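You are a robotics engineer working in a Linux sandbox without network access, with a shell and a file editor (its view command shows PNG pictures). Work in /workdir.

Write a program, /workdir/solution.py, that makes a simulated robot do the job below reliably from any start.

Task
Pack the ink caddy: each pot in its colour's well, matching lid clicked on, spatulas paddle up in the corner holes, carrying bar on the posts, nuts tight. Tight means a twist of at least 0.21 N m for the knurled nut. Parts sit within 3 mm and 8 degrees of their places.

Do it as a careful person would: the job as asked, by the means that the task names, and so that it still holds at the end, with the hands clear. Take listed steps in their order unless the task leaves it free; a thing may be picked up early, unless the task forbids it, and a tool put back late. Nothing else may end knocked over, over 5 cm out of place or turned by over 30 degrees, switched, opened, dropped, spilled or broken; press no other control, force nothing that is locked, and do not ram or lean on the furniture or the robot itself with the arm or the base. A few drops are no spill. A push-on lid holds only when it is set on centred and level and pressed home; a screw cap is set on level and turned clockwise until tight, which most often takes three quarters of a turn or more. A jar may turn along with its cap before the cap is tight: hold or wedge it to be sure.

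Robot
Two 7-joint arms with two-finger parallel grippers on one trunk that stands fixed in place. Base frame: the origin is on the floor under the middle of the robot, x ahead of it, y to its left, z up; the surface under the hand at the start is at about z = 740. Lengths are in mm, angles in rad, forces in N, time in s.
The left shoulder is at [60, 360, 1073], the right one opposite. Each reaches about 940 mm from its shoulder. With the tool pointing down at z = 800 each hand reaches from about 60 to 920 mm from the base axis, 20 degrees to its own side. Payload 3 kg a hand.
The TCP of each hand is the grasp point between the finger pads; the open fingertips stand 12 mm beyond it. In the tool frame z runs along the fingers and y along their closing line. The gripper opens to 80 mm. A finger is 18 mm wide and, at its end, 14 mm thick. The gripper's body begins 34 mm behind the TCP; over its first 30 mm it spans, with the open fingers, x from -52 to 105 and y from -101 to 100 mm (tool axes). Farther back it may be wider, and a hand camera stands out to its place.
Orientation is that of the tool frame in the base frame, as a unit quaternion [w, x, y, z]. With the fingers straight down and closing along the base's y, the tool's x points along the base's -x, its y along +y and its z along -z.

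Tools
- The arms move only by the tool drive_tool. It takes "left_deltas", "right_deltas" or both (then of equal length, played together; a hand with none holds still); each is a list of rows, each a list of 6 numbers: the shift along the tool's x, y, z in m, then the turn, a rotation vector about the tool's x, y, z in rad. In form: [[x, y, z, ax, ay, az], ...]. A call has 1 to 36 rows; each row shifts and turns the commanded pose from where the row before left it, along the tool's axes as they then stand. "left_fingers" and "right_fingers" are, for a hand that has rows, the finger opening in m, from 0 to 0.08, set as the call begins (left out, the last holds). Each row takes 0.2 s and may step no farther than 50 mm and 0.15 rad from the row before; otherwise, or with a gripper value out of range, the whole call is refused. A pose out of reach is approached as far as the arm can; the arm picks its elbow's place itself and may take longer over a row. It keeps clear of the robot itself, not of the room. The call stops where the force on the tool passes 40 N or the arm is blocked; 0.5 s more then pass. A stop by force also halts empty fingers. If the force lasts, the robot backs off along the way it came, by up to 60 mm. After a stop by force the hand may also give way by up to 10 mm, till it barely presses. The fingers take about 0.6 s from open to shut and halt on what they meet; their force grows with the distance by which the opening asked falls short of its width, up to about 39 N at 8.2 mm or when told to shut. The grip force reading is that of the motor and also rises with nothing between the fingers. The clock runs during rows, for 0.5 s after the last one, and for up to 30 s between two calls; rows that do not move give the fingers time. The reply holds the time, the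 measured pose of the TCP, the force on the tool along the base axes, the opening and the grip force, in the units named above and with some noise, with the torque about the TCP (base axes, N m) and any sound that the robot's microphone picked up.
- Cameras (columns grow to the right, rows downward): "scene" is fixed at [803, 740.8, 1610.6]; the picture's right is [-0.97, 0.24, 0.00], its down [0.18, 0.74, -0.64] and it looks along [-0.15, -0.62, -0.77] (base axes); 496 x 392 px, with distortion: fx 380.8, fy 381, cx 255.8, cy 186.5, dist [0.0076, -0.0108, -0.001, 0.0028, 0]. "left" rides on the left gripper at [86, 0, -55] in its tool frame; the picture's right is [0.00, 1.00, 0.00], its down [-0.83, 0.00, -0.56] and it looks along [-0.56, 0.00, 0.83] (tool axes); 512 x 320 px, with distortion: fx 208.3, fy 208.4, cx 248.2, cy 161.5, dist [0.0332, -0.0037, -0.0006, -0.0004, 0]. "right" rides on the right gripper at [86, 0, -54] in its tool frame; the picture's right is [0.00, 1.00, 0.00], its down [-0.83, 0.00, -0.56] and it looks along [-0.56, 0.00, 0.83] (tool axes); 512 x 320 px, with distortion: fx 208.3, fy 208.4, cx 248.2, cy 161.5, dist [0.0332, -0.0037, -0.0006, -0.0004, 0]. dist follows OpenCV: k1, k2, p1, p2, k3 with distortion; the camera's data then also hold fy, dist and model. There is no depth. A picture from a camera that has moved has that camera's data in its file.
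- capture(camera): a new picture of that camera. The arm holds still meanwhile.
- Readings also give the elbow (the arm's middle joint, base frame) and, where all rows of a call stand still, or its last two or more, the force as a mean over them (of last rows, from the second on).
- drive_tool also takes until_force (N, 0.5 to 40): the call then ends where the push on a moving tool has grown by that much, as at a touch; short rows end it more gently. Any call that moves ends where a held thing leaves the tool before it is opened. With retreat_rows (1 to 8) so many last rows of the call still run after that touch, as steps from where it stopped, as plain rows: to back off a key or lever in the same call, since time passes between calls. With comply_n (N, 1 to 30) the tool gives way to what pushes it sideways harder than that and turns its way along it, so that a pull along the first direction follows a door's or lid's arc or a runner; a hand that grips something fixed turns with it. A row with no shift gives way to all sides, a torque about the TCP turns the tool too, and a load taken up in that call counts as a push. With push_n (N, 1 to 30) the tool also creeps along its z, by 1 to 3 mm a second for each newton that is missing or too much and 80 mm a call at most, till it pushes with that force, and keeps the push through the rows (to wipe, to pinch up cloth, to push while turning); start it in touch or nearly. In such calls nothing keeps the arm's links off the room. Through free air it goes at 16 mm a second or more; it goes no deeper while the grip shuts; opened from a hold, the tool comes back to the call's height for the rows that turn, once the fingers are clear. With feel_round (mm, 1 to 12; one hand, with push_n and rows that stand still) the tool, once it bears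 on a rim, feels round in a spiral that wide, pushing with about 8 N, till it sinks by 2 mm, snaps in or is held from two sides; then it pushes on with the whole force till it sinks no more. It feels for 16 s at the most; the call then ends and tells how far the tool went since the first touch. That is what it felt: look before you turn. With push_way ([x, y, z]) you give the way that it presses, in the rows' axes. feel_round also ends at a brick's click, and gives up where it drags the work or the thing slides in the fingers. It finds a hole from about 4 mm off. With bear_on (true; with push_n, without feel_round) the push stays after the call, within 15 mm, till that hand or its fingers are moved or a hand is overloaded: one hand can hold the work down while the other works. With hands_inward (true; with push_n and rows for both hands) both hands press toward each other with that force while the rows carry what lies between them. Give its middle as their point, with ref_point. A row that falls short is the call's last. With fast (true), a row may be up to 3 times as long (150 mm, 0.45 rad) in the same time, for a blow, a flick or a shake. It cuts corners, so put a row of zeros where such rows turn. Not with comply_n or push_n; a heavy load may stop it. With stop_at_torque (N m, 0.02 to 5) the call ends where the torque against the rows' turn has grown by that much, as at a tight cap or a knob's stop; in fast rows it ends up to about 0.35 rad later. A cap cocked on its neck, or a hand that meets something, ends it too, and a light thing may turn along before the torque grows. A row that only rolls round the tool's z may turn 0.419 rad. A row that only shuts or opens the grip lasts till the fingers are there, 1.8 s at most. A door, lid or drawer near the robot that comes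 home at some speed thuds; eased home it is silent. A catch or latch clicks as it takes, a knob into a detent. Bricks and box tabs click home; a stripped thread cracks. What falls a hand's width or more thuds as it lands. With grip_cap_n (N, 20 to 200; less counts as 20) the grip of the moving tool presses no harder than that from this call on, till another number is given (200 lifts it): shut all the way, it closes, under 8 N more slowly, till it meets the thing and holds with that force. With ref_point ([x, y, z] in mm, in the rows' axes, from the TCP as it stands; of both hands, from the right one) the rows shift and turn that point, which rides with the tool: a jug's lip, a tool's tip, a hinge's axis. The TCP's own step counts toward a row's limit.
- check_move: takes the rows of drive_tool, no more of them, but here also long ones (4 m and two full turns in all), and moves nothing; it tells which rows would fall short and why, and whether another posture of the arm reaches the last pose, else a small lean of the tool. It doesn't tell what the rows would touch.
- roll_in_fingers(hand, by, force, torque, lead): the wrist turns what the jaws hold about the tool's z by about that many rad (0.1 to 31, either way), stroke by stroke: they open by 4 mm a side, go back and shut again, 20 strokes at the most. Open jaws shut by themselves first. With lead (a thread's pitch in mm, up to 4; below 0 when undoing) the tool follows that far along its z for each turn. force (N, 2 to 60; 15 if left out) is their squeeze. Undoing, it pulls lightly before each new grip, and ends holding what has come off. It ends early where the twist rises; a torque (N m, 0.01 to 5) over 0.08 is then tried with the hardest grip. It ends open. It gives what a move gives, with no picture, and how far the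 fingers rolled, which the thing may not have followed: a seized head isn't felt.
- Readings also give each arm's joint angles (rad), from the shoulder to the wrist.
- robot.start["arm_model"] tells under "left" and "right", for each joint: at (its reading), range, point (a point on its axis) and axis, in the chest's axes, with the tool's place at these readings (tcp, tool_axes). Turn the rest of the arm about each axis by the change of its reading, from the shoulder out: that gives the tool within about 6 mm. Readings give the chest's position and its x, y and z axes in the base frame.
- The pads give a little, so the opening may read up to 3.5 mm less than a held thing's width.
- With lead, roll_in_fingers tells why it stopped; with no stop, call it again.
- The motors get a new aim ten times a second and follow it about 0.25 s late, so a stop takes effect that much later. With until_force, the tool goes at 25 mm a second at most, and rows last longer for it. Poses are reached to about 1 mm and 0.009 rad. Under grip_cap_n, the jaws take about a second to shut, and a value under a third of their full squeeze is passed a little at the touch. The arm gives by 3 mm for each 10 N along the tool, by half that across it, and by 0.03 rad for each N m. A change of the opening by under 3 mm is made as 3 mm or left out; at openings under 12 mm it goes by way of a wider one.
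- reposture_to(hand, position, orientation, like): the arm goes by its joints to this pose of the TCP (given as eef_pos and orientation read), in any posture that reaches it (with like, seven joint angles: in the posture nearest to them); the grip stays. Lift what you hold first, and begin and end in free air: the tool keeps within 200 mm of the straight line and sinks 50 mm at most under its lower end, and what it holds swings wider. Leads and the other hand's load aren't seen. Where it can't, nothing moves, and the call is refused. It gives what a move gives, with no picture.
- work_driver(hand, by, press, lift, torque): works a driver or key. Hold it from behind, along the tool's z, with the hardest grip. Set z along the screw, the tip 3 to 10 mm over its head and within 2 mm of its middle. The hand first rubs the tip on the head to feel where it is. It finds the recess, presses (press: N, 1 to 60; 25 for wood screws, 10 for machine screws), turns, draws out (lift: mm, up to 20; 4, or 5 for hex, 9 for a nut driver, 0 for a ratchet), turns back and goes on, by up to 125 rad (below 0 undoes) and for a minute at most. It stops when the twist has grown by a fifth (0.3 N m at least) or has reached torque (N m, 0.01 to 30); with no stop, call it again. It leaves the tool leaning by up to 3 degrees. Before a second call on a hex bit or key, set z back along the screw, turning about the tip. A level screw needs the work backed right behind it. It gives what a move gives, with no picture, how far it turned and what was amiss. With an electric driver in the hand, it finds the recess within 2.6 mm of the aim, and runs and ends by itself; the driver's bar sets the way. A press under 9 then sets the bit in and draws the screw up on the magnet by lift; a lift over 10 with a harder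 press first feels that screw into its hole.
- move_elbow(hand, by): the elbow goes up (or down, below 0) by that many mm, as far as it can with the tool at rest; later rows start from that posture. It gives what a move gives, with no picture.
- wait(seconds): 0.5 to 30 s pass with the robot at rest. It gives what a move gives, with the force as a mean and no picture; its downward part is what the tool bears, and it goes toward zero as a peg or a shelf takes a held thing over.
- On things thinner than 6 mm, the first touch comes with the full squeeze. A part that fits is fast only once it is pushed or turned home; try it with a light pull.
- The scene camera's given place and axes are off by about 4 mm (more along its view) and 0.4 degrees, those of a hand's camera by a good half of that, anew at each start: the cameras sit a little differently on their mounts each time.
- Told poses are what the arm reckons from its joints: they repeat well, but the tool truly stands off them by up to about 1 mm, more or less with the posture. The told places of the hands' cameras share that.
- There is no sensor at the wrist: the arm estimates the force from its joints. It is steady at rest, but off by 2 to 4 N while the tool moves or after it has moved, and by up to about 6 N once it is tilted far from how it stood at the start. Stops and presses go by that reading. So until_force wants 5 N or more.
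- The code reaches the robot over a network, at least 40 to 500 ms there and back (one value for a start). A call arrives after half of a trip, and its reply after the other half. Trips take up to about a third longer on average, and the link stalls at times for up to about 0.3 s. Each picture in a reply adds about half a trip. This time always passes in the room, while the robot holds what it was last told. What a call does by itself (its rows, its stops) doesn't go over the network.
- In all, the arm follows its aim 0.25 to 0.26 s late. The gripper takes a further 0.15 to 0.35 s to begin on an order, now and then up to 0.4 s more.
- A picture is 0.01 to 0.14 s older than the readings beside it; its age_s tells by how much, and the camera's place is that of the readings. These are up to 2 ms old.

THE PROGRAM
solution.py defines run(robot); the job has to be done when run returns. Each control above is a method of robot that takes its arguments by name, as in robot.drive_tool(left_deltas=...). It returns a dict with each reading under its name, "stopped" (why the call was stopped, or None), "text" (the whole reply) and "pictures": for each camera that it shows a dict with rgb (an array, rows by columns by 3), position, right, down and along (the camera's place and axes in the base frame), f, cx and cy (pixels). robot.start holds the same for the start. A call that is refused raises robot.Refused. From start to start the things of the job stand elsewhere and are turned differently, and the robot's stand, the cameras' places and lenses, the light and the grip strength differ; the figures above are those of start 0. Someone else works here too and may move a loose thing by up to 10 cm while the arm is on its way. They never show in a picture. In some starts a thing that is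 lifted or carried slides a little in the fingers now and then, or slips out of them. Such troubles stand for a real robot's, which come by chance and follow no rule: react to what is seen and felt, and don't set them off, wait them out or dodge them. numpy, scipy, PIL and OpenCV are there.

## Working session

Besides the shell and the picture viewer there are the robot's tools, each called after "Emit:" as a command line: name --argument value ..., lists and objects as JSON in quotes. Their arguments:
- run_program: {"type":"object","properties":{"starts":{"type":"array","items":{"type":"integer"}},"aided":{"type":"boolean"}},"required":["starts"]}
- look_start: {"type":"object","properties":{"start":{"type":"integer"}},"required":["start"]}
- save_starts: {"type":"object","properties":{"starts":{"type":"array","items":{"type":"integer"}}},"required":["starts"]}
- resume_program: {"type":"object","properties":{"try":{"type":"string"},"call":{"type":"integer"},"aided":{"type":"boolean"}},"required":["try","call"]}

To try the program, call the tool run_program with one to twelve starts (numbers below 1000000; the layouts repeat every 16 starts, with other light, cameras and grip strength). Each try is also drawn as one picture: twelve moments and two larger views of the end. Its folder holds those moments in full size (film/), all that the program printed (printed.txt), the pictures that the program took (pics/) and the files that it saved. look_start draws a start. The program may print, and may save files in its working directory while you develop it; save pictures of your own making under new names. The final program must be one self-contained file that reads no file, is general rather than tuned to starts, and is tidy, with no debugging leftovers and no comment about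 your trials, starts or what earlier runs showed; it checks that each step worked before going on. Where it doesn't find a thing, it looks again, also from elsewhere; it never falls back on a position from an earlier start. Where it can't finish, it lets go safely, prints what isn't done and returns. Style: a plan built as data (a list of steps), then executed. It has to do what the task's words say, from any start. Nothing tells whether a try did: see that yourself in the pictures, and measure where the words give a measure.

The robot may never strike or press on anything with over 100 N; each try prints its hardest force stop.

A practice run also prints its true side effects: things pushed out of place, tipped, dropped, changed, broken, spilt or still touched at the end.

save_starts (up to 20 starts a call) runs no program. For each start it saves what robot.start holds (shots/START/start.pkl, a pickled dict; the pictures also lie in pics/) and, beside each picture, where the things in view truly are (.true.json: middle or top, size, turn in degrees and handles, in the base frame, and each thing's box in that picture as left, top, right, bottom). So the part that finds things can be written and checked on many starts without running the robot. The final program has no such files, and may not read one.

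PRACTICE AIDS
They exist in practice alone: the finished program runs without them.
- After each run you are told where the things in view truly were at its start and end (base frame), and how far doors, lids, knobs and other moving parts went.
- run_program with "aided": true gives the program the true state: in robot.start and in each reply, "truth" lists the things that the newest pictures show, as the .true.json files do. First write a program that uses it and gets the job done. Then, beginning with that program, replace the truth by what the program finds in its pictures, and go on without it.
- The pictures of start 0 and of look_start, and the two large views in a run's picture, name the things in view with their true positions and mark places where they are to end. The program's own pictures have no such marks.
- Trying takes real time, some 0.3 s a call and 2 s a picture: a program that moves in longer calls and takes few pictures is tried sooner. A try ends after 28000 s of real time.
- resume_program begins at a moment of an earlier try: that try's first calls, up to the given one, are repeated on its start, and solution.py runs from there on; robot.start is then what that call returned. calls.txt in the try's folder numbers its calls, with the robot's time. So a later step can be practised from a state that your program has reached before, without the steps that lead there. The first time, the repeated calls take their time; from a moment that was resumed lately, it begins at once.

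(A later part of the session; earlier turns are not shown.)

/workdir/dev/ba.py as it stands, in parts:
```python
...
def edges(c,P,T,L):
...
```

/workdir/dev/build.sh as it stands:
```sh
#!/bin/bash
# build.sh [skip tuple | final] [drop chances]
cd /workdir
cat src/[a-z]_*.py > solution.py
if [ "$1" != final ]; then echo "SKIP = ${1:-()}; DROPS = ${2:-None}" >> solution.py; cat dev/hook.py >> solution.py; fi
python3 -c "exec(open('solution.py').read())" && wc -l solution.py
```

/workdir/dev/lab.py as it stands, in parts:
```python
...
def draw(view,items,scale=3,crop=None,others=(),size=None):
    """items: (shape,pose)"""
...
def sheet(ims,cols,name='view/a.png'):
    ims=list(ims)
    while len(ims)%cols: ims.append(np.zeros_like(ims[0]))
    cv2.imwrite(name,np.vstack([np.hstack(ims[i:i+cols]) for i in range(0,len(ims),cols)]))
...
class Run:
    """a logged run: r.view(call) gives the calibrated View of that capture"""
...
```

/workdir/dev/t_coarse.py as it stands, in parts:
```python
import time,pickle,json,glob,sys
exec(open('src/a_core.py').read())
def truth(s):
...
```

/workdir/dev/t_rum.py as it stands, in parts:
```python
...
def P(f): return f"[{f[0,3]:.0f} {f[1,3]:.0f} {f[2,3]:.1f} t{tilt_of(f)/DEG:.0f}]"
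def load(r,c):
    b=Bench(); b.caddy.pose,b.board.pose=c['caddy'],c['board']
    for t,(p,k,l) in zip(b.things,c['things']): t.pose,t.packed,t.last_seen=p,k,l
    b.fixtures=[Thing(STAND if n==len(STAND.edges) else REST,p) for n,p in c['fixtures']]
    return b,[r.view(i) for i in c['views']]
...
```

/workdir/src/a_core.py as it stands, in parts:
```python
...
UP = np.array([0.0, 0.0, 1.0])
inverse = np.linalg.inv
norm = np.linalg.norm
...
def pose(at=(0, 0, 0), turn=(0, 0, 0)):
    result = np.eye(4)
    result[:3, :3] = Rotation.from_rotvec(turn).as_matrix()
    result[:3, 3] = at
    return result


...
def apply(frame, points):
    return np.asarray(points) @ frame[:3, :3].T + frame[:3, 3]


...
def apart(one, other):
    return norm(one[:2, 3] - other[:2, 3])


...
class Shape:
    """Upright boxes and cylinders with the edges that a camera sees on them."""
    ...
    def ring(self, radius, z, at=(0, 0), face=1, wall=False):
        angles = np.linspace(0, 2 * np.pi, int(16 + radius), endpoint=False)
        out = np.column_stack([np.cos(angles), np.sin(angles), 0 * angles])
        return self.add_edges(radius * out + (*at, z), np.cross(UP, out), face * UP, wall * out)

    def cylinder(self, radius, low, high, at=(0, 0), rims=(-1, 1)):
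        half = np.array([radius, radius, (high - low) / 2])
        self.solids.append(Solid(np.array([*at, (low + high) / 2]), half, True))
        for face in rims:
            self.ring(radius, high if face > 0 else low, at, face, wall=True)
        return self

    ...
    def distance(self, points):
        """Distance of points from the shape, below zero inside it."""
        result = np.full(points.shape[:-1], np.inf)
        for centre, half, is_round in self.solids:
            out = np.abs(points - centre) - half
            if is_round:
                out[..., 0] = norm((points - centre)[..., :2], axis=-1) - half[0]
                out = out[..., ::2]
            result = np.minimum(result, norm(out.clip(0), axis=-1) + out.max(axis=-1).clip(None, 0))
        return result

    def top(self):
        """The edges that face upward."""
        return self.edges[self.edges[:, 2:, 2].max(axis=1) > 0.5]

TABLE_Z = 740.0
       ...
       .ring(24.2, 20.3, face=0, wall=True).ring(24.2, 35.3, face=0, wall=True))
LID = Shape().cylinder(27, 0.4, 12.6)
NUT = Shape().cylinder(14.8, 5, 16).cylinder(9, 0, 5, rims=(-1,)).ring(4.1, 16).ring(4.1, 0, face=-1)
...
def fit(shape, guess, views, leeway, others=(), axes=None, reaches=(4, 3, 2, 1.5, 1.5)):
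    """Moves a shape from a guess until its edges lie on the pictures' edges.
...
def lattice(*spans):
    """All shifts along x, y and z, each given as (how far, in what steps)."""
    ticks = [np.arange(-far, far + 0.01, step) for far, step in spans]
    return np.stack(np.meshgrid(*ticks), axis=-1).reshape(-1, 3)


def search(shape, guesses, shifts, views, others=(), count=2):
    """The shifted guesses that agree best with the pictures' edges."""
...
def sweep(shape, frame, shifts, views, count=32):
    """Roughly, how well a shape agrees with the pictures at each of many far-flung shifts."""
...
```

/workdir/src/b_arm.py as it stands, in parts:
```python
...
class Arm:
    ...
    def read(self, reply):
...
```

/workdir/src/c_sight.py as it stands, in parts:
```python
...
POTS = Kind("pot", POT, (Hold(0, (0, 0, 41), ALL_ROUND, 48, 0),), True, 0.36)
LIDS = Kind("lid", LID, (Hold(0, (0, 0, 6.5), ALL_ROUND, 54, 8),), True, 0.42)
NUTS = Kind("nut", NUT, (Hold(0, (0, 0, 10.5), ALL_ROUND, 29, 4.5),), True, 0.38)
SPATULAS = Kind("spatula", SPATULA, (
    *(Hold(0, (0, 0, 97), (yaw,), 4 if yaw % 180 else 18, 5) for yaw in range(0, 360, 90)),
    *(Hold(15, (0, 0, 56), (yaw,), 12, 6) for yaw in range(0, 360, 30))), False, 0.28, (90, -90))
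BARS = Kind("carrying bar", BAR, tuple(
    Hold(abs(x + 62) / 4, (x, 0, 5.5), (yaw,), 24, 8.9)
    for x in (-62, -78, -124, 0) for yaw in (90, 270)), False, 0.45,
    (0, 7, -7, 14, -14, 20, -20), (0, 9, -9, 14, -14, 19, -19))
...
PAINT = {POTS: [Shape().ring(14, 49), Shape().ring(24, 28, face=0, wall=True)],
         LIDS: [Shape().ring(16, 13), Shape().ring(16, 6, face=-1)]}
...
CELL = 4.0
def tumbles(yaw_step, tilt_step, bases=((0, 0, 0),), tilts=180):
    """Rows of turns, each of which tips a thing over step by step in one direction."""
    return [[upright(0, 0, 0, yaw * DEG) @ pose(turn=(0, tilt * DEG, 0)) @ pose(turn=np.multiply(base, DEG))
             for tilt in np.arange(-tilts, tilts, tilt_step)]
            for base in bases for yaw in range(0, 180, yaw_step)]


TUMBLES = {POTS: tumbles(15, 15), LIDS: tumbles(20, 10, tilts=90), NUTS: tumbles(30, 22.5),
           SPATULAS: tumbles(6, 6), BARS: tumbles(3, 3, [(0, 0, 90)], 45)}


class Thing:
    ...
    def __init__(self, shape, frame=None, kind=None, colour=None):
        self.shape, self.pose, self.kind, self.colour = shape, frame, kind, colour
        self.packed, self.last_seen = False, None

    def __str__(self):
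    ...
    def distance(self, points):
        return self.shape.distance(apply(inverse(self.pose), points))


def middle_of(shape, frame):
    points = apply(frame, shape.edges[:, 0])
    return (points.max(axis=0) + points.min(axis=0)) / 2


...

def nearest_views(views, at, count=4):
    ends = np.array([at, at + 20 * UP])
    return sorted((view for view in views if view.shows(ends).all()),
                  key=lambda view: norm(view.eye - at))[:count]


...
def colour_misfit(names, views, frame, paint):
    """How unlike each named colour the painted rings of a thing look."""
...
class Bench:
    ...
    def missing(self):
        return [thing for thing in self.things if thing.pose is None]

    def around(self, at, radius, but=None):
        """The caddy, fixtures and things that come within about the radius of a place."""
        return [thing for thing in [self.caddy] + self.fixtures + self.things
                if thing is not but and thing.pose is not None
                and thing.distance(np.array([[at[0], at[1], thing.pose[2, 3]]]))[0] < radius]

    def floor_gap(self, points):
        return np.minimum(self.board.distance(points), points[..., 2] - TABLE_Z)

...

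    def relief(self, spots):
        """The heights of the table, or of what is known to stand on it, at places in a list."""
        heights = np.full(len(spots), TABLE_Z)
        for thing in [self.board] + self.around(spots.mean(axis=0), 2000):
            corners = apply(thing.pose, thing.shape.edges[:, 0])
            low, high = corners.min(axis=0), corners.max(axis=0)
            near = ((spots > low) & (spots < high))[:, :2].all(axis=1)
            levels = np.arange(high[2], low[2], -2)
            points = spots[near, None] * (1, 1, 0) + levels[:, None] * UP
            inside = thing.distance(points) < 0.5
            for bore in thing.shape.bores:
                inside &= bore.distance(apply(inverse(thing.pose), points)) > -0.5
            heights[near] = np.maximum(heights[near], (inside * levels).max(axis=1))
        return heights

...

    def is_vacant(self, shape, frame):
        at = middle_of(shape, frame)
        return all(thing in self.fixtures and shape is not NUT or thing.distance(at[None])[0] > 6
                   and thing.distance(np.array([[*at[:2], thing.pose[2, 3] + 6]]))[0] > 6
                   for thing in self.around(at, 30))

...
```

```bash
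cd /workdir && for f in t_rum.py t_plan.py lab.py smoke.py replay.py drops.py f.sh tr.sh crop.py pics.py; do echo "=== $f"; cat dev/$f; done
```

```text
=== t_rum.py
"""t_rum.py RUN[:calls]...: the general search on stored cases; draws the best fit"""
exec(open('dev/lab.py').read())
def P(f): return f"[{f[0,3]:.0f} {f[1,3]:.0f} {f[2,3]:.1f} t{tilt_of(f)/DEG:.0f}]"
def load(r,c):
    b=Bench(); b.caddy.pose,b.board.pose=c['caddy'],c['board']
    for t,(p,k,l) in zip(b.things,c['things']): t.pose,t.packed,t.last_seen=p,k,l
    b.fixtures=[Thing(STAND if n==len(STAND.edges) else REST,p) for n,p in c['fixtures']]
    return b,[r.view(i) for i in c['views']]
if __name__=='__main__' and sys.argv[0].endswith('t_rum.py'):
  ims=[]
  for a in sys.argv[1:]:
    run,*only=a.split(':'); r=Run(run)
    for c in pickle.load(open(f'runs/{run}/cases.pkl','rb')):
        if only and str(c['call']) not in only[0].split(','): continue
        b,views=load(r,c)
        for t in b.missing():
            if t.last_seen is None: continue
            at=c.get('at',np.append(t.last_seen[:2],BOARD_Z+20)); t0=time.time(); fits=b.rummage(t,views,at)
            m=middle_of(t.shape,fits[0].pose); rest=[f for f in fits if norm(middle_of(t.shape,f.pose)-m)>15]
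            print(run[4:],c['call'],t,f"{time.time()-t0:.0f}s d{norm((m-at)[:2]):.0f}",P(fits[0].pose),' '.join(f"{f.support:.2f}" for f in fits[:3]),'| other',*[f"{f.support:.2f}" for f in rest[:2]])
            ims+=[draw(v,[(t.shape,fits[0].pose)],crop=(m,max(45,norm(np.ptp(t.shape.edges[:,0],axis=0))*.6)),size=170) for v in views[:3]]
  sheet(ims,9)
=== t_plan.py
exec(open('dev/lab.py').read())
np.set_printoptions(precision=0)
def T(t): return f"y{heading(t)/DEG:.0f} l{lean_of(t)/DEG:.0f} z{t[2,3]:.0f}"
def setup(s):
    st=Stub(pickle.load(open(f'shots/{s}/start.pkl','rb'))); p=Packer(st); b=p.bench; c=true_caddy(s); b.caddy.pose=c; b.board.pose=c@pose((-10,0,-12))
    p.wells=dict(zip(['pink','black','green','blue','yellow','red'],WELLS))
    for q in truth(s):
        n=q['name']; k=SPATULAS if 'spat' in n else POTS if 'pot' in n else LIDS if 'lid' in n else BARS
        t=[t for t in b.all_of(k) if t.pose is None and (t.colour or '') in n][0]; t.pose=upright(*q['centre'][:2],760 if k is BARS else 752); b.note_fixtures(t)
    b.all_of(LIDS)[5].pose=c@pose((60,-225,0)); b.all_of(NUTS)[0].pose=c@pose((-193,-40,-12))
    b.all_of(NUTS)[1].pose=settled(NUT,untwisted(pose(turn=(0,-np.pi/2 if s%2 else 23.5*DEG,0))),c[:2,3]+(-192,40),740)
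    return p
def simulate(p,step,verbose=False):
    t=step.thing; line=str(t)[:3]+t.kind.name[0]; bad=False
    for n in range(5):
        gs=p.grasps(t); ch=p.choose(t,gs,[step.place] if step.place else []) or p.choose(t,gs,p.free_places(t))
        if not ch: return line+' NONE',9
        g,place=ch; p.arm=g.arm; g.arm.tool=g.tool; grip=p.grip_from(g.tool,t,g.way); cost,turn=p.placing(g.arm,t,grip,g.way[0].width,place); goal=p.goal(t,place,turn); tool=goal@inverse(grip); g.arm.tool=tool
        line+=f" {g.arm.side[0]}{g.cost+cost:.0f}"+(f"({g.way[0].middle[0] or ''}{g.way[2:]} {T(g.tool)}>{T(tool)})" if lean_of(g.tool)>.01 or lean_of(tool)>.01 else '')+('' if place is step.place else f" via{goal[:3,3]}t{tilt_of(goal)/DEG:.0f}")
        t.pose=goal if tilt_of(goal)<.1 or tilt_of(goal)>.8 else upright(*place.frame[:3,3],yaw_of(goal))
        if t.kind.round: t.pose=untwisted(t.pose)
        if place is step.place or not step.place: return line,n
    return line+' LOOP',9
if __name__=='__main__' and len(sys.argv)>1 and sys.argv[0].endswith('t_plan.py'):
  for s in map(int,sys.argv[1:]):
    p=setup(s); t0=time.time(); out=[simulate(p,step)[0] for step in p.plan()]
    print(s,round(time.time()-t0),' | '.join(o for o in out if 'via' in o or 'NONE' in o or 'LOOP' in o or o.startswith(('car','spa')) and '(' in o))
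=== lab.py
import time,pickle,json,glob,sys,os
for _f in sorted(glob.glob('src/[a-z]_*.py')): exec(compile(open(_f).read(),_f,'exec'))
np.set_printoptions(precision=2,suppress=True,linewidth=220)
def truth(s):
    d={}
    for f in sorted(glob.glob(f'shots/{s%16}/pics/*.true.json')):
        for t in json.load(open(f))['things']: d[(t['name'],tuple(t['centre']))]=t
    return list(d.values())
def true_caddy(s):
    b=[t for t in truth(s) if 'bar' in t['name']][0]['centre']; return upright(b[0]-132,b[1],BOARD_Z)
class Stub:
    def __init__(s,start): s.start=start
    def capture(s,camera): return s.next
def load_views(run):
    log=pickle.load(open(f'runs/{run}/log.pkl','rb')); st=Stub(log[0][2]); arms={h:Arm(st,h) for h in('left','right')}; out=[]
    for i,(n,kw,r) in enumerate(log):
        if n=='capture' and kw['camera']!='scene':
            st.next=r; a=arms[kw['camera']]; v=a.look(); v.side=a.side; v.i=i; v.tool=a.tool; v.opening=a.opening; out.append(v)
        elif n not in('capture','check_move'):
            for a in arms.values(): a.read(r)
    return log,arms,out
def draw(view,items,scale=3,crop=None,others=(),size=None):
    """items: (shape,pose)"""
    im=view.rgb[...,::-1].astype(np.uint8)
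    if crop is not None:
        c=view.pixels(np.array(crop[0],float)); h=crop[1]*view.focal[0]/max(30,((crop[0]-view.eye)@view.camera[:3,2])); scale=(size or 300)/(2*h); o=c-h; W=H=size or 300
    else: o=np.zeros(2); H,W=[int(x*scale) for x in im.shape[:2]]
    M=np.array([[scale,0,-o[0]*scale],[0,scale,-o[1]*scale]]); im=cv2.warpAffine(im,M,(W,H),flags=cv2.INTER_CUBIC)
    for sh,fr in items:
        P,T=view.outline(sh,fr,others)
        if len(P):
            for u in (view.pixels(P)-o)*scale: cv2.circle(im,(int(u[0]*16),int(u[1]*16)),14,(255,255,0),-1,cv2.LINE_AA,4)
    cv2.putText(im,str(getattr(view,'i','')),(3,13),0,0.45,(0,255,255),1)
    return im
def sheet(ims,cols,name='view/a.png'):
    ims=list(ims)
    while len(ims)%cols: ims.append(np.zeros_like(ims[0]))
    cv2.imwrite(name,np.vstack([np.hstack(ims[i:i+cols]) for i in range(0,len(ims),cols)]))
def old_views(run):
    log=pickle.load(open(f'runs/{run}/log.pkl','rb')); st=Stub(pickle.load(open('shots/6/start.pkl','rb'))); arms={h:Arm(st,h) for h in('left','right')}; he=pickle.load(open('dev/he.pkl','rb')); out={}
    for h,d in (('left',he[:6]),('right',he[6:])): arms[h].mount=pose(d[:3],d[3:]/1000)
    for i,l in enumerate(log):
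        if l['cam']=='scene': continue
        a=arms[l['cam']]; a.read(l); st.next=l; v=a.look(); v.side=a.side; v.i=i; v.tool=a.tool; v.opening=a.opening; v.tag=l['tag']; out[i]=v
    return out
def survey_views(s):
    log,arms,views=load_views(f'008_start{s}')
    for v,(i,h,m) in zip(views,pickle.load(open('dev/mounts.pkl','rb'))[s]): v.set_mount(m)
    return views
def pic(run,i,cam):
    f=f'runs/{run}/pics/{i:03d}_{cam}'; d=json.load(open(f+'.json')); d['rgb']=cv2.imread(f+'.png')[...,::-1]; return d
def raw_views(run,s):
    """views from the pics folder alone, with mounts calibrated anew"""
    start=pickle.load(open(f'shots/{s%16}/start.pkl','rb')); st=Stub(start); arms={h:Arm(st,h) for h in('left','right')}
    fs=sorted((int(os.path.basename(f).split('_')[0]),f.split('_')[-1][:-4]) for f in glob.glob(f'runs/{run}/pics/*.png') if 'scene' not in f)
    fs=[f for f in fs if f[0]]
    def get(i,opening=80):
        h=dict(fs)[i]; a=arms[h]; a.opening=opening; st.next={'pictures':{h:pic(run,i,h)}}; v=a.look(); v.i=i; v.side=h; v.tool=a.tool; return v
    cad={}
    for h,a in arms.items():
        a.mount,cad[h]=calibrate([get(i) for i,c in [f for f in fs if f[1]==h][:4]],true_caddy(s))
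    return get,fs,cad
class Run:
    """a logged run: r.view(call) gives the calibrated View of that capture"""
    def __init__(s,run):
        s.run=run; s.log=pickle.load(open(f'runs/{run}/log.pkl','rb')); s.n=int(run.split('start')[1])
        fs=sorted((int(os.path.basename(f).split('_')[0]),f) for f in glob.glob(f'runs/{run}/pics/*.png'))
        caps=[i for i,l in enumerate(s.log) if l[0]=='capture']; s.files=dict(zip(caps,[f for k,f in fs if k]))
        for c,p in s.log[0][2]['pictures'].items(): p['rgb']=cv2.imread(f'runs/{run}/pics/000_{c}.png')[...,::-1]
        s.stub=Stub(s.log[0][2]); s.arms={h:Arm(s.stub,h) for h in('left','right')}; s.caddy={}
        for h,a in s.arms.items():
            try: a.mount,s.caddy[h]=calibrate([s.view(i) for i in caps if s.log[i][1]['camera']==h and i<40][:4],true_caddy(s.n))
            except Trouble: pass
    def reply(s,i):
        n,kw,r=s.log[i]
        if n=='capture': r['pictures'][kw['camera']]['rgb']=cv2.imread(s.files[i])[...,::-1]
        return r
    def view(s,i):
        h=s.log[i][1]['camera']; a=s.arms[h]; j=max(k for k in range(i) if s.log[k][0] not in('capture','check_move')); a.read(s.log[j][2])
        s.stub.next=s.reply(i); v=a.look(); v.i=i; v.side=h; v.tool=a.tool; v.opening=a.opening; return v
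=== smoke.py
"""runs solution.py against the survey of a logged run, then an ideal stub, to catch slips of the pen"""
import sys,pickle,glob,os,cv2,numpy as np
run=sys.argv[1]
log=pickle.load(open(f'runs/{run}/log.pkl','rb'))
fs=sorted((int(os.path.basename(f).split('_')[0]),f) for f in glob.glob(f'runs/{run}/pics/*.png'))
files=dict(zip([i for i,l in enumerate(log) if l[0]=='capture'],[f for k,f in fs if k]))
for c,p in log[0][2]['pictures'].items(): p['rgb']=cv2.imread(f'runs/{run}/pics/000_{c}.png')[...,::-1]
G={}; exec(open('solution.py').read(),G); G['REPLAY']=True
Rot=G['Rotation']; pose=G['pose']
class R:
    start=log[0][2]; Refused=KeyboardInterrupt; state=dict(log[0][2]); n=0
    def tool(s,h): w,x,y,z=s.state[h+'_orientation']; return pose(s.state[h+'_eef_pos'],Rot.from_quat([x,y,z,w]).as_rotvec())
    def drive_tool(s,**k):
        h='left' if 'left_deltas' in k else 'right'; T=s.tool(h); s.n+=1
        if s.n>int(sys.argv[2]): raise SystemExit
        for r in k[h+'_deltas']:
            assert np.linalg.norm(r[:3])<=.05 and np.linalg.norm(r[3:])<=.15,r
            T=T@pose(np.array(r[:3])*1000,r[3:])
        x,y,z,w=Rot.from_matrix(T[:3,:3]).as_quat(); s.state={**s.state,h+'_eef_pos':T[:3,3].tolist(),h+'_orientation':[w,x,y,z],'text':'','stopped':None,'pictures':{}}
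        if h+'_fingers' in k: s.state[h+'_opening']=k[h+'_fingers']*1000 or G['_packer'].width
        return s.state
    def capture(s,camera):
        T=s.tool(camera); best=min((i for i in files if log[i][1]['camera']==camera),key=lambda i:np.linalg.norm(np.array(log[i][2]['pictures'][camera]['position'])-(T@[86,0,-55,1])[:3]))
        log[best][2]['pictures'][camera]['rgb']=cv2.imread(files[best])[...,::-1]; return log[best][2]
_i=G['Packer'].__init__
def init(s,r): _i(s,r); G['_packer']=s
G['Packer'].__init__=init
try: G['run'](R())
except SystemExit: pass
print('\n'.join(l[:170] for l in G['_trace'] if not l.startswith('    #'))[-int(sys.argv[3]):])
=== replay.py
"""replay.py RUN call...: replays a run's own solution.py and stores the bench as it stood at those calls"""
import sys,pickle,glob,os,cv2,numpy as np
run=sys.argv[1]; stops=sorted(map(int,sys.argv[2:]))
log=pickle.load(open(f'runs/{run}/log.pkl','rb'))
fs=sorted((int(os.path.basename(f).split('_')[0]),f) for f in glob.glob(f'runs/{run}/pics/*.png'))
files=dict(zip([i for i,l in enumerate(log) if l[0]=='capture'],[f for k,f in fs if k]))
for c,p in log[0][2]['pictures'].items(): p['rgb']=cv2.imread(f'runs/{run}/pics/000_{c}.png')[...,::-1]
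G={}; src=open(f'runs/{run}/solution.py').read().split('# ======== development')[0]; exec(src,G)
class Done(BaseException): pass
class R:
    start=log[0][2]; Refused=ValueError; i=0
    def __getattr__(s,n):
        def call(**kw):
            s.i+=1; m,k,r=log[s.i]; assert m==n,(s.i,m,n)
            if n=='capture': r['pictures'][k['camera']]['rgb']=cv2.imread(files[s.i])[...,::-1]
            if s.i in stops:
                b=p.bench; cases.append(dict(call=s.i,things=[(t.pose,t.packed,t.last_seen) for t in b.things],caddy=b.caddy.pose,board=b.board.pose,fixtures=[(len(f.shape.edges),f.pose) for f in b.fixtures]))
                if s.i==stops[-1]: raise Done
            return r
        return call
cases=[]; r=R(); p=G['Packer'](r)
try: p.survey(); p.execute(p.plan())
except Done: pass
for c in cases:
    caps=[i for i in files if i>=c['call']]; c['views']=caps[:3]
pickle.dump(cases,open(f'runs/{run}/cases.pkl','wb')); print(run,[(c['call'],c['views']) for c in cases])
=== drops.py
import sys,re
for run in sys.argv[2:]:
    L=open(f'runs/{run}/trace.txt').read().split('\n'); out=None
    def flush(end):
        global out
        if out and re.search(sys.argv[1],out[0]):
            o=[]
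            for x in out:
                if o and o[-1].rstrip('*')==x: o[-1]+='*'
                else: o.append(x)
            print(run[9:],' '.join(o)[:330],end)
        out=None
    for n,l in enumerate(L):
        if 'left the tool' in l and 'TROUBLE' in l:
            flush('AGAIN'); name=next(x for x in L[n:] if 'LOST' in x)[8:].split(' [')[0]; out=[f"L{n+1} {name}"+('' if 'INDUCED' in L[n-1] else ' REAL')]; direct=False
        elif out:
            if l.startswith('  rummage'): m=re.search(r'#(\d+).*mid \[(.*)\] t(\d+) (\S+)',l); out.append(f"#{m[1]}:{m[4]}" if sum(x[0]=='#' for x in out)<2 else '.')
            elif l.startswith('  pinned'): m=re.search(r'(None|\[.*\]) ?(.*)',l); out.append(('PIN '+re.sub(r'\.\d| y\S+','',m[1]) if m[1]!='None' else 'no')+' '+max(m[2].split() or ['-'])[:4])
            elif l.startswith('  pick'): m=re.search(r'cost (\S+).* t(\S+)\]',l); out.append(f"pick(c{float(m[1]):.0f} l{float(m[2]):.0f})")
            elif 'TROUBLE' in l: out.append('!'+re.sub(r'the \w+( lid| pot| bar)? ','',l[11:],count=1)[:22].replace(' ','_'))
            elif 'FAILED' in l: flush('FAILED')
            elif l.startswith('  set_down'): direct=float(l.split()[3])<200; out.append('>' if direct else 'via')
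            elif l.startswith('  confirmed') and (direct or 'bar' in out[0] or 'nut' in out[0] and out[-1]!='via'): flush('OK')
    flush('END')
=== f.sh
#!/bin/bash
sed -n "$2p" runs/$1/trace.txt | sed 's/^ *//; s/stopped in row \([0-9]*\) ([a-z]* hand): the force on the tool changed by as much as was asked/TOUCH\1/; s/\[ */[/g; s/  */ /g' | cut -c1-${3:-230}
=== tr.sh
#!/bin/bash
# tr.sh run... : troubles with their step
for r in "$@"; do echo "=== $r"; grep -n '^!!\|^==' runs/$r/trace.txt | cut -c1-100 | awk '/!!/{if(p!="")print p; p=""; print; next}{p=$0}' | head -${N:-40}; done
=== crop.py
"""crop.py size half run:call[:x,y,z] ...: crops of the three views of a case"""
exec(open('dev/t_rum.py').read().replace("__name__=='__main__'","False"))
size,half=int(sys.argv[1]),float(sys.argv[2]); ims=[]; R={}
for a in sys.argv[3:]:
    run,call,*at=a.split(':'); run=[x for x in sorted(os.listdir('runs')) if x.endswith('start'+run)][-1]
    c=[c for c in pickle.load(open(f'runs/{run}/cases.pkl','rb')) if c['call']==int(call)][0]
    log=pickle.load(open(f'runs/{run}/log.pkl','rb')); caps=[i for i,l in enumerate(log) if l[0]=='capture']
    fs=[f for k,f in sorted((int(os.path.basename(f).split('_')[0]),f) for f in glob.glob(f'runs/{run}/pics/*.png')) if k]
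    for i in c['views'][:3]:
        p=log[i][2]['pictures'][log[i][1]['camera']]; p['rgb']=cv2.imread(fs[caps.index(i)])[...,::-1]; v=View(p); v.i=f"{run[9:]}#{i}"
        ims.append(draw(v,[],crop=(np.array(eval(at[0]),float) if at else c['at'],half),size=size))
sheet(ims,1536//size//3*3)
=== pics.py
import sys,glob,cv2,os,pickle,numpy as np
"""pics.py scale cols run:idx ... -> view/a.png (idx: python expr of call numbers)"""
sc,cols=float(sys.argv[1]),int(sys.argv[2]); ims=[]
for a in sys.argv[3:]:
    run,idx=a.split(':',1); idx=eval(idx); idx=[idx] if isinstance(idx,int) else idx
    log=pickle.load(open(f'runs/{run}/log.pkl','rb')); fs=sorted((int(os.path.basename(f).split('_')[0]),f) for f in glob.glob(f'runs/{run}/pics/*.png'))
    files=dict(zip([i for i,l in enumerate(log) if l[0]=='capture'],[f for k,f in fs if k]))
    for i in idx:
        if i in files:
            im=cv2.resize(cv2.imread(files[i]),(int(512*sc),int(320*sc)),interpolation=cv2.INTER_CUBIC if sc>1 else cv2.INTER_AREA)
            cv2.putText(im,f"{run[9:]}#{i}",(4,14),0,0.5,(0,255,255),1); ims.append(im)
while len(ims)%cols: ims.append(np.zeros_like(ims[0]))
cv2.imwrite('view/a.png',np.vstack([np.hstack(ims[i:i+cols]) for i in range(0,len(ims),cols)])); print(len(ims))
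```

```bash
cd /workdir && cp -r src src_012 && dev/build.sh final && python3 - <<'E'
import pickle,numpy as np,glob
for r in sorted(glob.glob('runs/011_start10[0-7]'))+sorted(glob.glob('runs/012_start11[1-6]')):
    log=pickle.load(open(r+'/log.pkl','rb'))
    out=[]
    for h in('left','right'):
        J=np.array([l[2][h+'_joint angles'] for l in log if h+'_joint angles' in l[2]])
        out.append(f"{h[0]} j1[{J[:,0].min():.1f},{J[:,0].max():.1f}] j2[{J[:,1].min():.1f},{J[:,1].max():.1f}] j3[{J[:,2].min():.1f},{J[:,2].max():.1f}] j5[{J[:,4].min():.1f},{J[:,4].max():.1f}] >1.3:{(abs(J[:,2])>1.3).mean():.2f}")
    print(r[5:],len(log),*out)
print({k:v for k,v in log[0][2].items() if k not in('pictures','arm_model','text')})
print(log[0][2]['arm_model']['left']['range'])
E
```

```text
1522 solution.py
011_start100 586 l j1[-0.9,2.8] j2[-1.4,1.4] j3[-2.1,0.9] j5[-1.5,0.4] >1.3:0.13 r j1[-0.6,2.8] j2[-1.5,1.4] j3[-2.0,0.6] j5[-1.6,1.3] >1.3:0.13
011_start101 323 l j1[-0.7,0.6] j2[-0.5,1.1] j3[-0.3,1.2] j5[-0.7,0.3] >1.3:0.00 r j1[-0.3,0.6] j2[-0.5,1.2] j3[-0.2,0.8] j5[-0.7,0.1] >1.3:0.00
011_start102 373 l j1[-2.6,0.4] j2[-1.3,1.3] j3[-0.4,2.6] j5[-1.0,1.3] >1.3:0.41 r j1[-0.5,0.5] j2[-0.5,1.1] j3[-0.3,0.9] j5[-0.7,0.2] >1.3:0.00
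011_start103 317 l j1[-0.9,0.8] j2[-0.5,1.3] j3[-0.4,1.0] j5[-0.8,0.2] >1.3:0.00 r j1[-0.6,0.3] j2[-0.4,0.9] j3[-0.0,0.9] j5[-0.8,0.2] >1.3:0.00
011_start104 237 l j1[-2.6,0.2] j2[-0.6,1.2] j3[-0.3,2.6] j5[-1.2,1.3] >1.3:0.35 r j1[-0.4,1.6] j2[-0.7,0.8] j3[-0.9,0.8] j5[-0.7,0.4] >1.3:0.00
011_start105 489 l j1[-2.4,0.3] j2[-1.3,1.4] j3[-0.3,2.8] j5[-1.1,1.1] >1.3:0.24 r j1[-0.4,0.9] j2[-0.6,1.1] j3[-1.0,0.8] j5[-2.6,0.4] >1.3:0.00
011_start106 323 l j1[-0.9,0.6] j2[-0.5,1.3] j3[-0.3,0.8] j5[-0.9,0.1] >1.3:0.00 r j1[-0.2,0.9] j2[-0.5,1.2] j3[-0.5,0.4] j5[-1.9,0.3] >1.3:0.00
011_start107 378 l j1[-0.9,0.6] j2[-0.5,1.2] j3[-0.3,0.9] j5[-1.2,0.2] >1.3:0.00 r j1[-0.6,1.4] j2[-0.8,1.2] j3[-0.9,0.7] j5[-0.9,0.3] >1.3:0.00
012_start111 839 l j1[-2.6,0.5] j2[-1.0,1.4] j3[-0.3,2.7] j5[-2.5,1.2] >1.3:0.42 r j1[-2.5,0.6] j2[-1.4,0.8] j3[-0.2,2.4] j5[-1.0,2.0] >1.3:0.23
012_start112 825 l j1[-2.6,1.0] j2[-1.5,1.4] j3[-0.3,2.6] j5[-1.5,1.7] >1.3:0.47 r j1[-2.6,0.5] j2[-0.5,1.4] j3[-0.4,2.2] j5[-1.5,0.3] >1.3:0.33
012_start113 519 l j1[-2.5,0.3] j2[-1.4,1.3] j3[-0.3,2.4] j5[-0.9,1.8] >1.3:0.36 r j1[-0.2,0.8] j2[-0.6,1.2] j3[-0.7,0.7] j5[-0.9,0.7] >1.3:0.00
012_start114 810 l j1[-2.7,0.7] j2[-1.2,1.4] j3[-0.5,2.9] j5[-2.2,1.3] >1.3:0.01 r j1[-2.6,0.7] j2[-1.2,1.3] j3[-0.5,2.9] j5[-1.0,1.9] >1.3:0.20
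012_start115 667 l j1[-2.6,0.2] j2[-1.3,1.1] j3[-0.3,2.4] j5[-0.6,1.6] >1.3:0.65 r j1[-0.7,0.6] j2[-0.5,1.2] j3[-0.2,1.0] j5[-0.8,0.1] >1.3:0.00
012_start116 2635 l j1[-2.8,0.2] j2[-1.6,1.7] j3[-0.4,2.4] j5[-2.8,2.2] >1.3:0.49 r j1[-2.6,0.5] j2[-0.9,1.3] j3[-0.4,2.9] j5[-1.9,1.9] >1.3:0.03
{'stopped': None, 't': 0.0, 'left_eef_pos': [534.7, 306.0, 1017.6], 'left_orientation': [0.0, -0.001, 1.0, 0.0], 'left_contact_force': [0.0, 0.0, 0.0], 'left_moment': [0.0, 0.0, 0.0], 'left_opening': 80.0, 'left_gripper_force': 0.1, 'left_joint angles': [0.049, -0.141, 0.063, 2.381, 0.012, 0.902, 0.105], 'left_elbow': [96.2, 353.1, 1397.1], 'right_eef_pos': [639.4, -222.4, 1081.2], 'right_orientation': [0.0, -0.001, 1.0, 0.0], 'right_contact_force': [0.0, 0.0, 0.0], 'right_moment': [0.0, 0.0, 0.0], 'right_opening': 80.0, 'right_gripper_force': 0.1, 'right_joint angles': [0.155, 0.136, 0.082, 1.869, -0.012, 1.136, 0.241], 'right_elbow': [181.8, -334.0, 1375.0], 'chest position': [-0.0, -0.1, 1073.0], 'chest axes': [[1.0, 0.0004, 0.0], [-0.0004, 1.0, 0.0], [0.0, 0.0, 1.0]]}
[[-2.86234, 2.86234], [-1.72788, 1.72788], [-2.86234, 2.86234], [0.10472, 3.03687], [-2.86234, 2.86234], [-0.57596, 3.12414], [-3.64774, 2.07694]]
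```

```bash
cd /workdir && python3 - <<'E'
import re
def sub(f,a,b,n=1):
    s=open(f).read(); assert s.count(a)>=1,(f,a); open(f,'w').write(s.replace(a,b) if n==0 else s.replace(a,b,n))
A,B,C,D=['src/'+x for x in('a_core.py','b_arm.py','c_sight.py','d_job.py')]
sub(A,'''            result = np.minimum(result, norm(out.clip(0), axis=-1) + out.max(axis=-1).clip(None, 0))
        return result
''','''            result = np.minimum(result, norm(out.clip(0), axis=-1) + out.max(axis=-1).clip(None, 0))
        inside = result < 0.5
        for bore in self.bores:
            result[inside] = np.maximum(result[inside], -bore.distance(points[inside]))
        return result
''')
sub(A,'LID = Shape().cylinder(27, 0.4, 12.6)','LID = Shape().cylinder(27, 0.4, 12.6).ring(24.5, 0.4, face=-1)')
s=open(C).read()
a=s.index('    def relief(self, spots):'); b=s.index('    def is_vacant(')
s=s[:a]+'''    def relief(self, spots, but=None):
        """The heights of the table, or of what is known to stand on it, at places in a list."""
        heights = np.full(len(spots), TABLE_Z)
        for thing in [self.board] + self.around(spots.mean(axis=0), np.inf, but):
            corners = apply(thing.pose, thing.shape.edges[:, 0])
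            low, high = corners.min(axis=0), corners.max(axis=0)
            near = ((spots > low) & (spots < high))[:, :2].all(axis=1)
            levels = np.arange(high[2], low[2], -2)
            inside = thing.distance(spots[near, None] * (1, 1, 0) + levels[:, None] * UP) < 0.5
            heights[near] = np.maximum(heights[near], (inside * levels).max(axis=1))
        return heights

    def resting_poses(self, kind, at, half):
        """For each turn of a thing: its pose at the place, and the shifts after which it could rest."""
        corners = kind.shape.edges[:, 0] - middle_of(kind.shape, np.eye(4))
        margin, count = int(norm(corners, axis=1).max() / CELL) + 2, 2 * int(half / CELL) + 1
        far = (margin + count // 2) * CELL
        shifts = lattice((far, CELL), (far, CELL), (0, 1))
        side = count + 2 * margin
        relief = minimum_filter(self.relief(at + shifts).reshape(side, side), 2) - at[2]
        shifts = shifts.reshape(side, side, 3)[margin:-margin, margin:-margin]
        for turns in TUMBLES[kind]:
            heights = np.full((len(turns), count, count), -np.inf)
            for height, turn in zip(heights, turns):
                for x, y, z in apply(turn, corners):
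                    row, column = margin + round(y / CELL), margin + round(x / CELL)
                    np.maximum(height, relief[row:row + count, column:column + count] - z, out=height)
            stable = heights <= minimum_filter(heights, (3, 1, 1), mode="wrap")
            for height, turn, where in zip(heights, turns, stable):
                if where.any():
                    frame = pose(at) @ turn @ pose(-middle_of(kind.shape, np.eye(4)))
                    yield frame, shifts[where] + height[where][:, None] * UP

    def refine(self, thing, guess, views):
        """The fit of a thing near a guess, however it may be tilted."""
        middle = pose(middle_of(thing.shape, np.eye(4)))
        others = self.around(apply(guess, middle[:3, 3]), 160, thing)
        guess = search(thing.shape, [guess], lattice((3, 1.5), (3, 1.5), (4.5, 1.5)), views, others)[0]
        leeway = (2, 2, 2, 0.15, 0.15, 0.4 if thing.kind is SPATULAS else 0.15)
        found = fit(thing.shape, guess, views, leeway, others, guess @ middle, (4, 4, 3, 2, 1.5, 1.5))
        if thing.kind.round:
            flipped = found.pose @ middle @ pose(turn=(np.pi, 0, 0)) @ inverse(middle)
            flipped = fit(thing.shape, flipped, views, leeway, others, flipped @ middle)
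            found = max(found, flipped, key=lambda found: (found.support - 0.4) * found.count)
        return found._replace(support=found.support - self.doubt(thing, found.pose, views))

    def doubt(self, thing, frame, views):
        """How much speaks against a pose: no room there, nothing to rest on, the wrong colour."""
        middle, rim = middle_of(thing.shape, frame), apply(frame, thing.shape.edges[:, 0])
        points = np.vstack([rim, (rim + middle) / 2])
        room = self.floor_gap(points)
        for other in self.around(middle, 160, thing):
            room = np.minimum(room, other.distance(points))
        doubt = 1.5 * (room < -4.5).mean() + 0.02 * np.clip(room.min() - 4, 0, 10)
        if thing.colour:
            doubt += max(colour_misfit([thing.colour], views, frame, PAINT[thing.kind])[0] - 0.45, 0)
        return doubt

    def rummage(self, thing, views, at, half=130):
        """Fits of a thing that lies anyhow and on anything around a place, the best first."""
        ranked, guesses = [], []
        for frame, shifts in self.resting_poses(thing.kind, at, half):
            scores = sweep(thing.shape, frame, shifts, views)
            ranked += [(scores[i], pose(shifts[i]) @ frame) for i in np.argsort(-scores)[:8]]
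        for _, frame in sorted(ranked, key=lambda entry: -entry[0]):
            middle = middle_of(thing.shape, frame)
            near = [other for other, there in guesses if norm(middle - there) < 12]
            if len(guesses) < 30 and len(near) < 3 and all(norm(frame - other) > 0.4 for other in near):
                guesses.append((frame, middle))
        frames = [frame for frame, _ in guesses] + [frame for frame in thing.haunts if apart(frame, pose(at)) < half]
        return sorted((self.refine(thing, frame, views) for frame in frames), key=lambda found: -found.support)

'''+s[b:]
s=s.replace("all(norm(frame - other) > 0.4 for other in near)","all(unlike(thing, frame, other) for other in near)")
s=s.replace('''def nearest_views(''','''def unlike(thing, one, other):
    """Whether a thing is turned so differently in two poses that it looks different."""
    axes = slice(2 * thing.kind.round, 3)
    return np.abs((one[:3, axes] * other[:3, axes]).sum(axis=0)).min() < 0.92 or one[:3, 2] @ other[:3, 2] < 0


def nearest_views(''')
s=s.replace('''TUMBLES = {POTS: tumbles(15, 15), LIDS: tumbles(20, 10, tilts=90), NUTS: tumbles(30, 22.5),
           SPATULAS: tumbles(6, 6), BARS: tumbles(3, 3, [(0, 0, 90)], 45)}''','''TUMBLES = {POTS: tumbles(15, 15), LIDS: tumbles(20, 10, tilts=90), NUTS: tumbles(30, 22.5),
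           SPATULAS: tumbles(6, 6, [(0, 0, 0), (0, 0, 90)]),
           BARS: tumbles(3, 3, [(0, 0, 90), (-69.3, -69.3, -69.3)], 45)}''')
s=s.replace("        self.packed, self.last_seen = False, None\n","        self.packed, self.last_seen, self.haunts = False, None, []\n")
open(C,'w').write(s)
E
sed -i 's/if t.last_seen is None: continue/if t.last_seen is None or (only and len(only)>1 and only[1] not in str(t)): continue/' dev/t_rum.py
for r in runs/012_start11[1-9] runs/012_start120; do python3 - $r <<'E'
import pickle,sys,re
r=sys.argv[1]; L=open(r+'/trace.txt').read().split('\n'); out=[]
for n,l in enumerate(L):
    if 'INDUCED' in l:
        x=next((x for x in L[n:] if x.startswith('  rummage')),None)
        if x: m=re.search(r'rummage (.*) #(\d+)',x); out.append(f"{m[2]}{m[1].split()[-1][0]}")
print(r[14:],*out)
E
done
```

```text
111 57p 123p 183p 234p 285l 326l 368l 721s 753s
112 59p 124p 175p 242l 299l 341l 399l 588s 619s 651s 685s 717b 754n
113 43b 136p 211l 333s 414n 472n
114 129p 231l 274l 380s 435s 575s 607b
115 112p 222l 263l 337l 402s 576b 646n
116 43b 107p 171p 232l 433l 544l 617l 750l 880s 1264s
117 70p 107p 159p 224l 498l 592s 636s 751n
118 84p 135p 223l 300l 340s 374s
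119 57p 108p 145p 247l 288l 329l 391l 456s 514n
120 113p 219l 295s 329s 364s 395s 427b 496n
```

```bash
cd /workdir && (python3 dev/t_rum.py 012_start111:368 012_start112:399,341 012_start114:231,274 012_start117:224,498 012_start116:544,617,750 012_start118:300 012_start115:337 2>&1 | tail -20)
```

```text
start111 368 black lid 3s d76 [614 -68 774.8 t0] 0.61 0.45 0.33 | other 0.45 0.33
start112 341 yellow lid 2s d65 [816 -174 749.1 t1] 0.79 0.75 0.52 | other 0.35 0.28
start112 399 black lid 3s d50 [694 68 804.2 t113] 0.58 0.40 0.32 | other 0.07 0.06
start114 231 yellow lid 3s d48 [827 -96 767.5 t36] 0.76 0.71 0.54 | other 0.34 0.26
start114 274 black lid 3s d85 [716 -78 771.5 t10] 0.36 0.36 0.25 | other 0.36 0.25
start117 224 red lid 3s d55 [656 146 789.7 t179] 0.72 0.49 0.49 | other 0.06 -0.02
start117 498 red lid 2s d53 [753 -205 750.8 t0] 0.47 0.32 0.23 | other 0.32 0.23
start116 544 black lid 2s d14 [723 -202 750.6 t2] 0.78 0.17 0.16 | other 0.17 0.16
start116 617 pink lid 3s d27 [799 -97 751.2 t1] 0.72 0.28 0.28 | other 0.28 0.28
start116 750 blue lid 3s d13 [785 40 801.3 t7] 0.39 0.35 0.29 | other 0.24 -0.19
start118 300 blue lid 3s d1 [499 -196 750.4 t4] 0.72 -0.29 -0.30 | other -0.29 -0.30
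start115 337 blue lid 3s d1 [485 -107 751.5 t3] 0.70 0.69 0.14 | other 0.14 0.12
```

View /workdir/view/a.png

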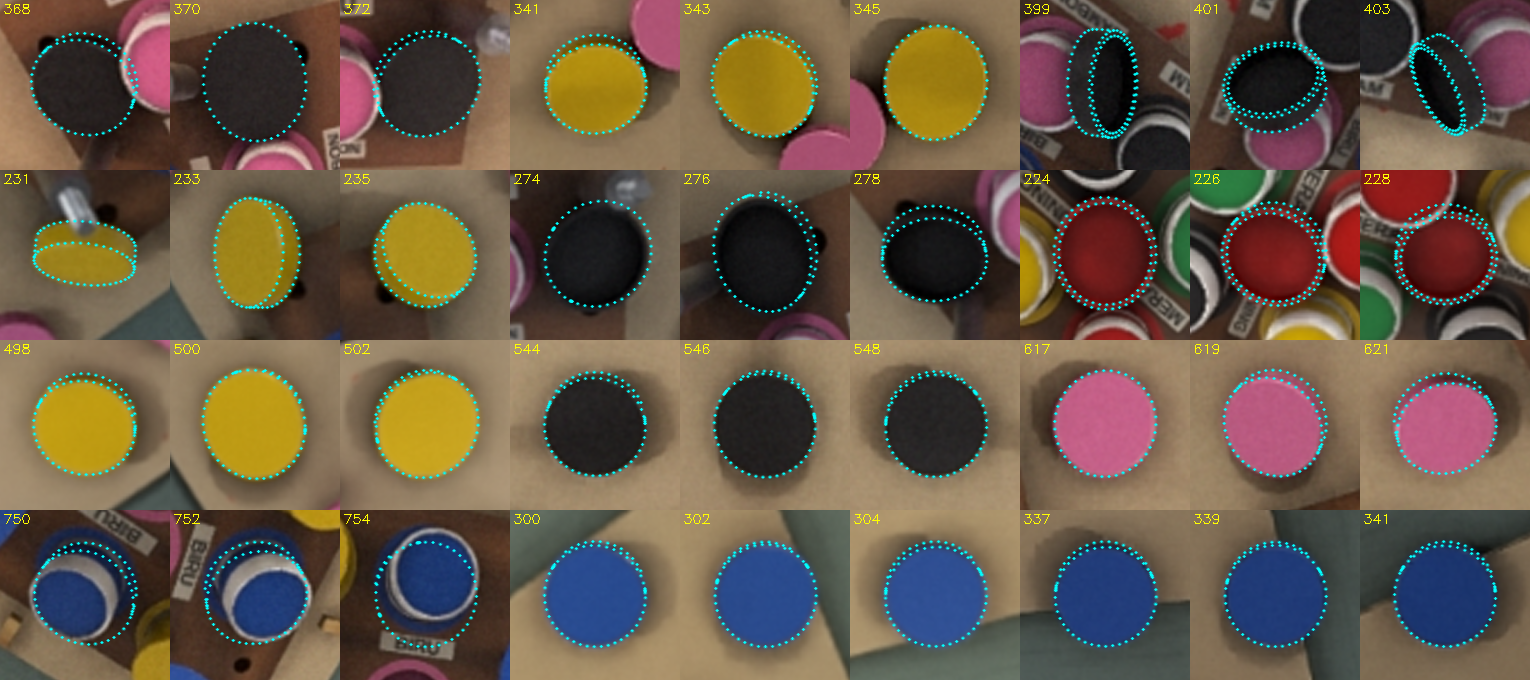

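```bash
cd /workdir && sed -i 's/LIDS: tumbles(20, 10, tilts=90)/LIDS: tumbles(20, 10)/; s/doubt += max(colour_misfit(\[thing.colour\], views, frame, PAINT\[thing.kind\])\[0\] - 0.45, 0)/doubt += 2 * max(colour_misfit([thing.colour], views, frame, PAINT[thing.kind])[0] - 0.45, 0)/' src/c_sight.py && cat > /tmp/t1.py <<'E'
exec(open('dev/t_rum.py').read().replace("__name__=='__main__'","False"))
r=Run('012_start114'); c=[c for c in pickle.load(open('runs/012_start114/cases.pkl','rb')) if c['call']==274][0]
b,views=load(r,c); t=[t for t in b.missing() if 'black' in str(t)][0]
fits=b.rummage(t,views,c['at']); ims=[]
for f in fits[:4]:
    print(P(f.pose),f.support,f.count,b.doubt(t,f.pose,views))
f=fits[0]; m=middle_of(LID,f.pose)
g=pose((m[0],m[1],789),(np.pi,0,0)); oth=b.around(m,100,t)
g=search(LID,[g],lattice((6,1),(6,1),(0,1)),views,oth)[0]
f2=fit(LID,g,views,(2,2,2,.05,.05,.05),oth); print(P(f2.pose),f2.support,f2.count,b.doubt(t,f2.pose,views))
for v in views: v.rgb=(v.rgb*2.2).clip(0,255)
sheet([draw(v,it,crop=(m,45),size=330) for it in ([],[(LID,f2.pose)]) for v in views],3)
E
python3 /tmp/t1.py
```

```text
[716 -76 788.7 t178] 0.5772491316160889 269 0.0
[716 -78 771.5 t10] 0.36144777862612404 137 0.17857142857142855
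[710 54 812.2 t173] 0.3564989248458227 313 0.09523809523809523
[712 55 809.5 t177] 0.22833792208181863 293 0.25595238095238093
[716 -76 788.7 t179] 0.5721169857556526 263 0.0
```

View /workdir/view/a.png

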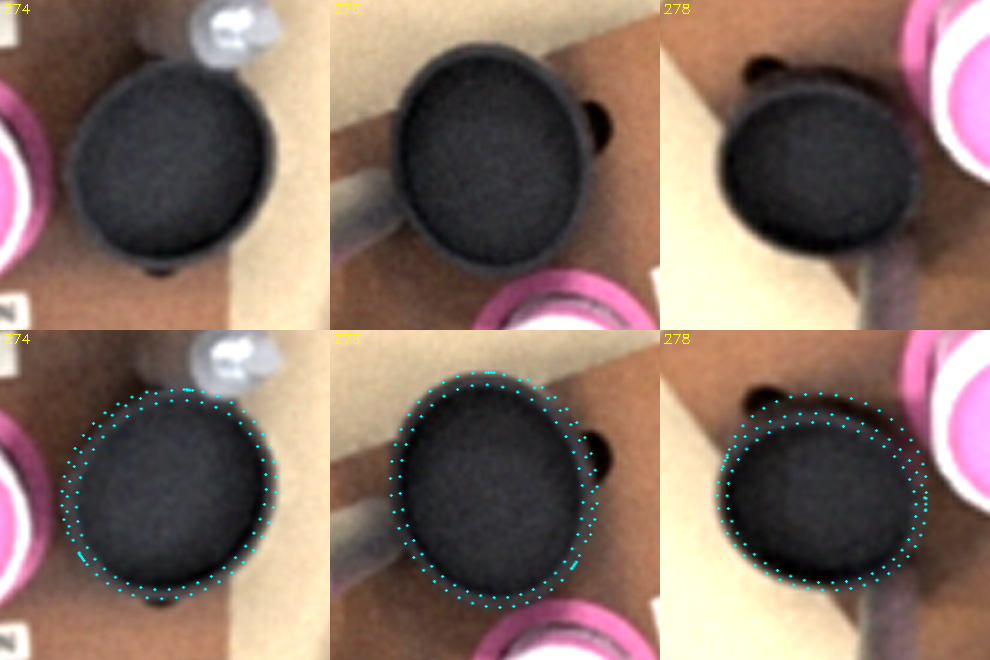

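```bash
cd /workdir && (python3 dev/t_rum.py 012_start111:721,753:spat 012_start112:588,619,651,685:spat 012_start113:333:spat 012_start114:380,435,575:spat 012_start115:402:spat 012_start117:592,636:spat 012_start118:340,374:spat 012_start119:456:spat 012_start120:295,329,364,395:spat 012_start114:607:bar 2>&1 | tail -40)
```

```text
start111 721 spatula 18s d47 [550 -135 760.0 t92] 0.59 0.39 0.38 | other 0.36 0.35
start112 588 spatula 18s d33 [668 -99 758.2 t91] 0.71 0.49 0.48 | other 0.49 0.46
start112 619 spatula 16s d47 [754 -209 757.6 t91] 0.64 0.47 0.44 | other 0.47 0.44
start112 651 spatula 15s d147 [569 319 752.2 t88] 0.37 0.36 0.35 | other 0.36 0.35
start112 685 spatula 17s d83 [852 276 763.4 t95] 0.57 0.54 0.48 | other 0.48 0.46
start113 333 spatula 16s d19 [735 -130 756.8 t72] 0.71 0.51 0.45 | other 0.51 0.45
start114 380 spatula 16s d19 [680 -164 756.6 t70] 0.60 0.39 0.35 | other 0.39 0.35
start114 435 spatula 15s d143 [911 -396 758.2 t96] 0.35 0.33 0.32 | other 0.33 0.32
start114 575 spatula 16s d24 [780 352 759.4 t91] 0.68 0.58 0.46 | other 0.46 0.43
start115 402 spatula 15s d17 [641 504 752.1 t0] 0.62 0.62 0.35 | other 0.35 0.34
start117 592 spatula 16s d35 [569 -172 757.2 t90] 0.63 0.41 0.37 | other 0.41 0.37
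start117 636 spatula 15s d13 [573 407 755.1 t86] 0.60 0.49 0.46 | other 0.41 0.40
start118 340 spatula 16s d19 [679 -248 752.3 t1] 0.57 0.41 0.41 | other 0.41 0.41
start118 374 spatula 16s d9 [577 -228 757.2 t71] 0.59 0.38 0.36 | other 0.36 0.36
start119 456 spatula 15s d28 [584 332 758.5 t92] 0.61 0.40 0.37 | other 0.37 0.37
start120 295 spatula 16s d17 [641 -341 751.9 t0] 0.50 0.35 0.33 | other 0.35 0.33
start120 329 spatula 16s d100 [470 -250 753.9 t90] 0.36 0.35 0.35 | other 0.35 0.35
start120 364 spatula 16s d67 [750 231 759.8 t88] 0.61 0.59 0.47 | other 0.47 0.43
start120 395 spatula 16s d16 [581 330 759.9 t92] 0.49 0.45 0.44 | other 0.44 0.41
start114 607 carrying bar 16s d15 [741 64 823.7 t90] 0.79 0.67 0.65 | other 0.65 0.61
```

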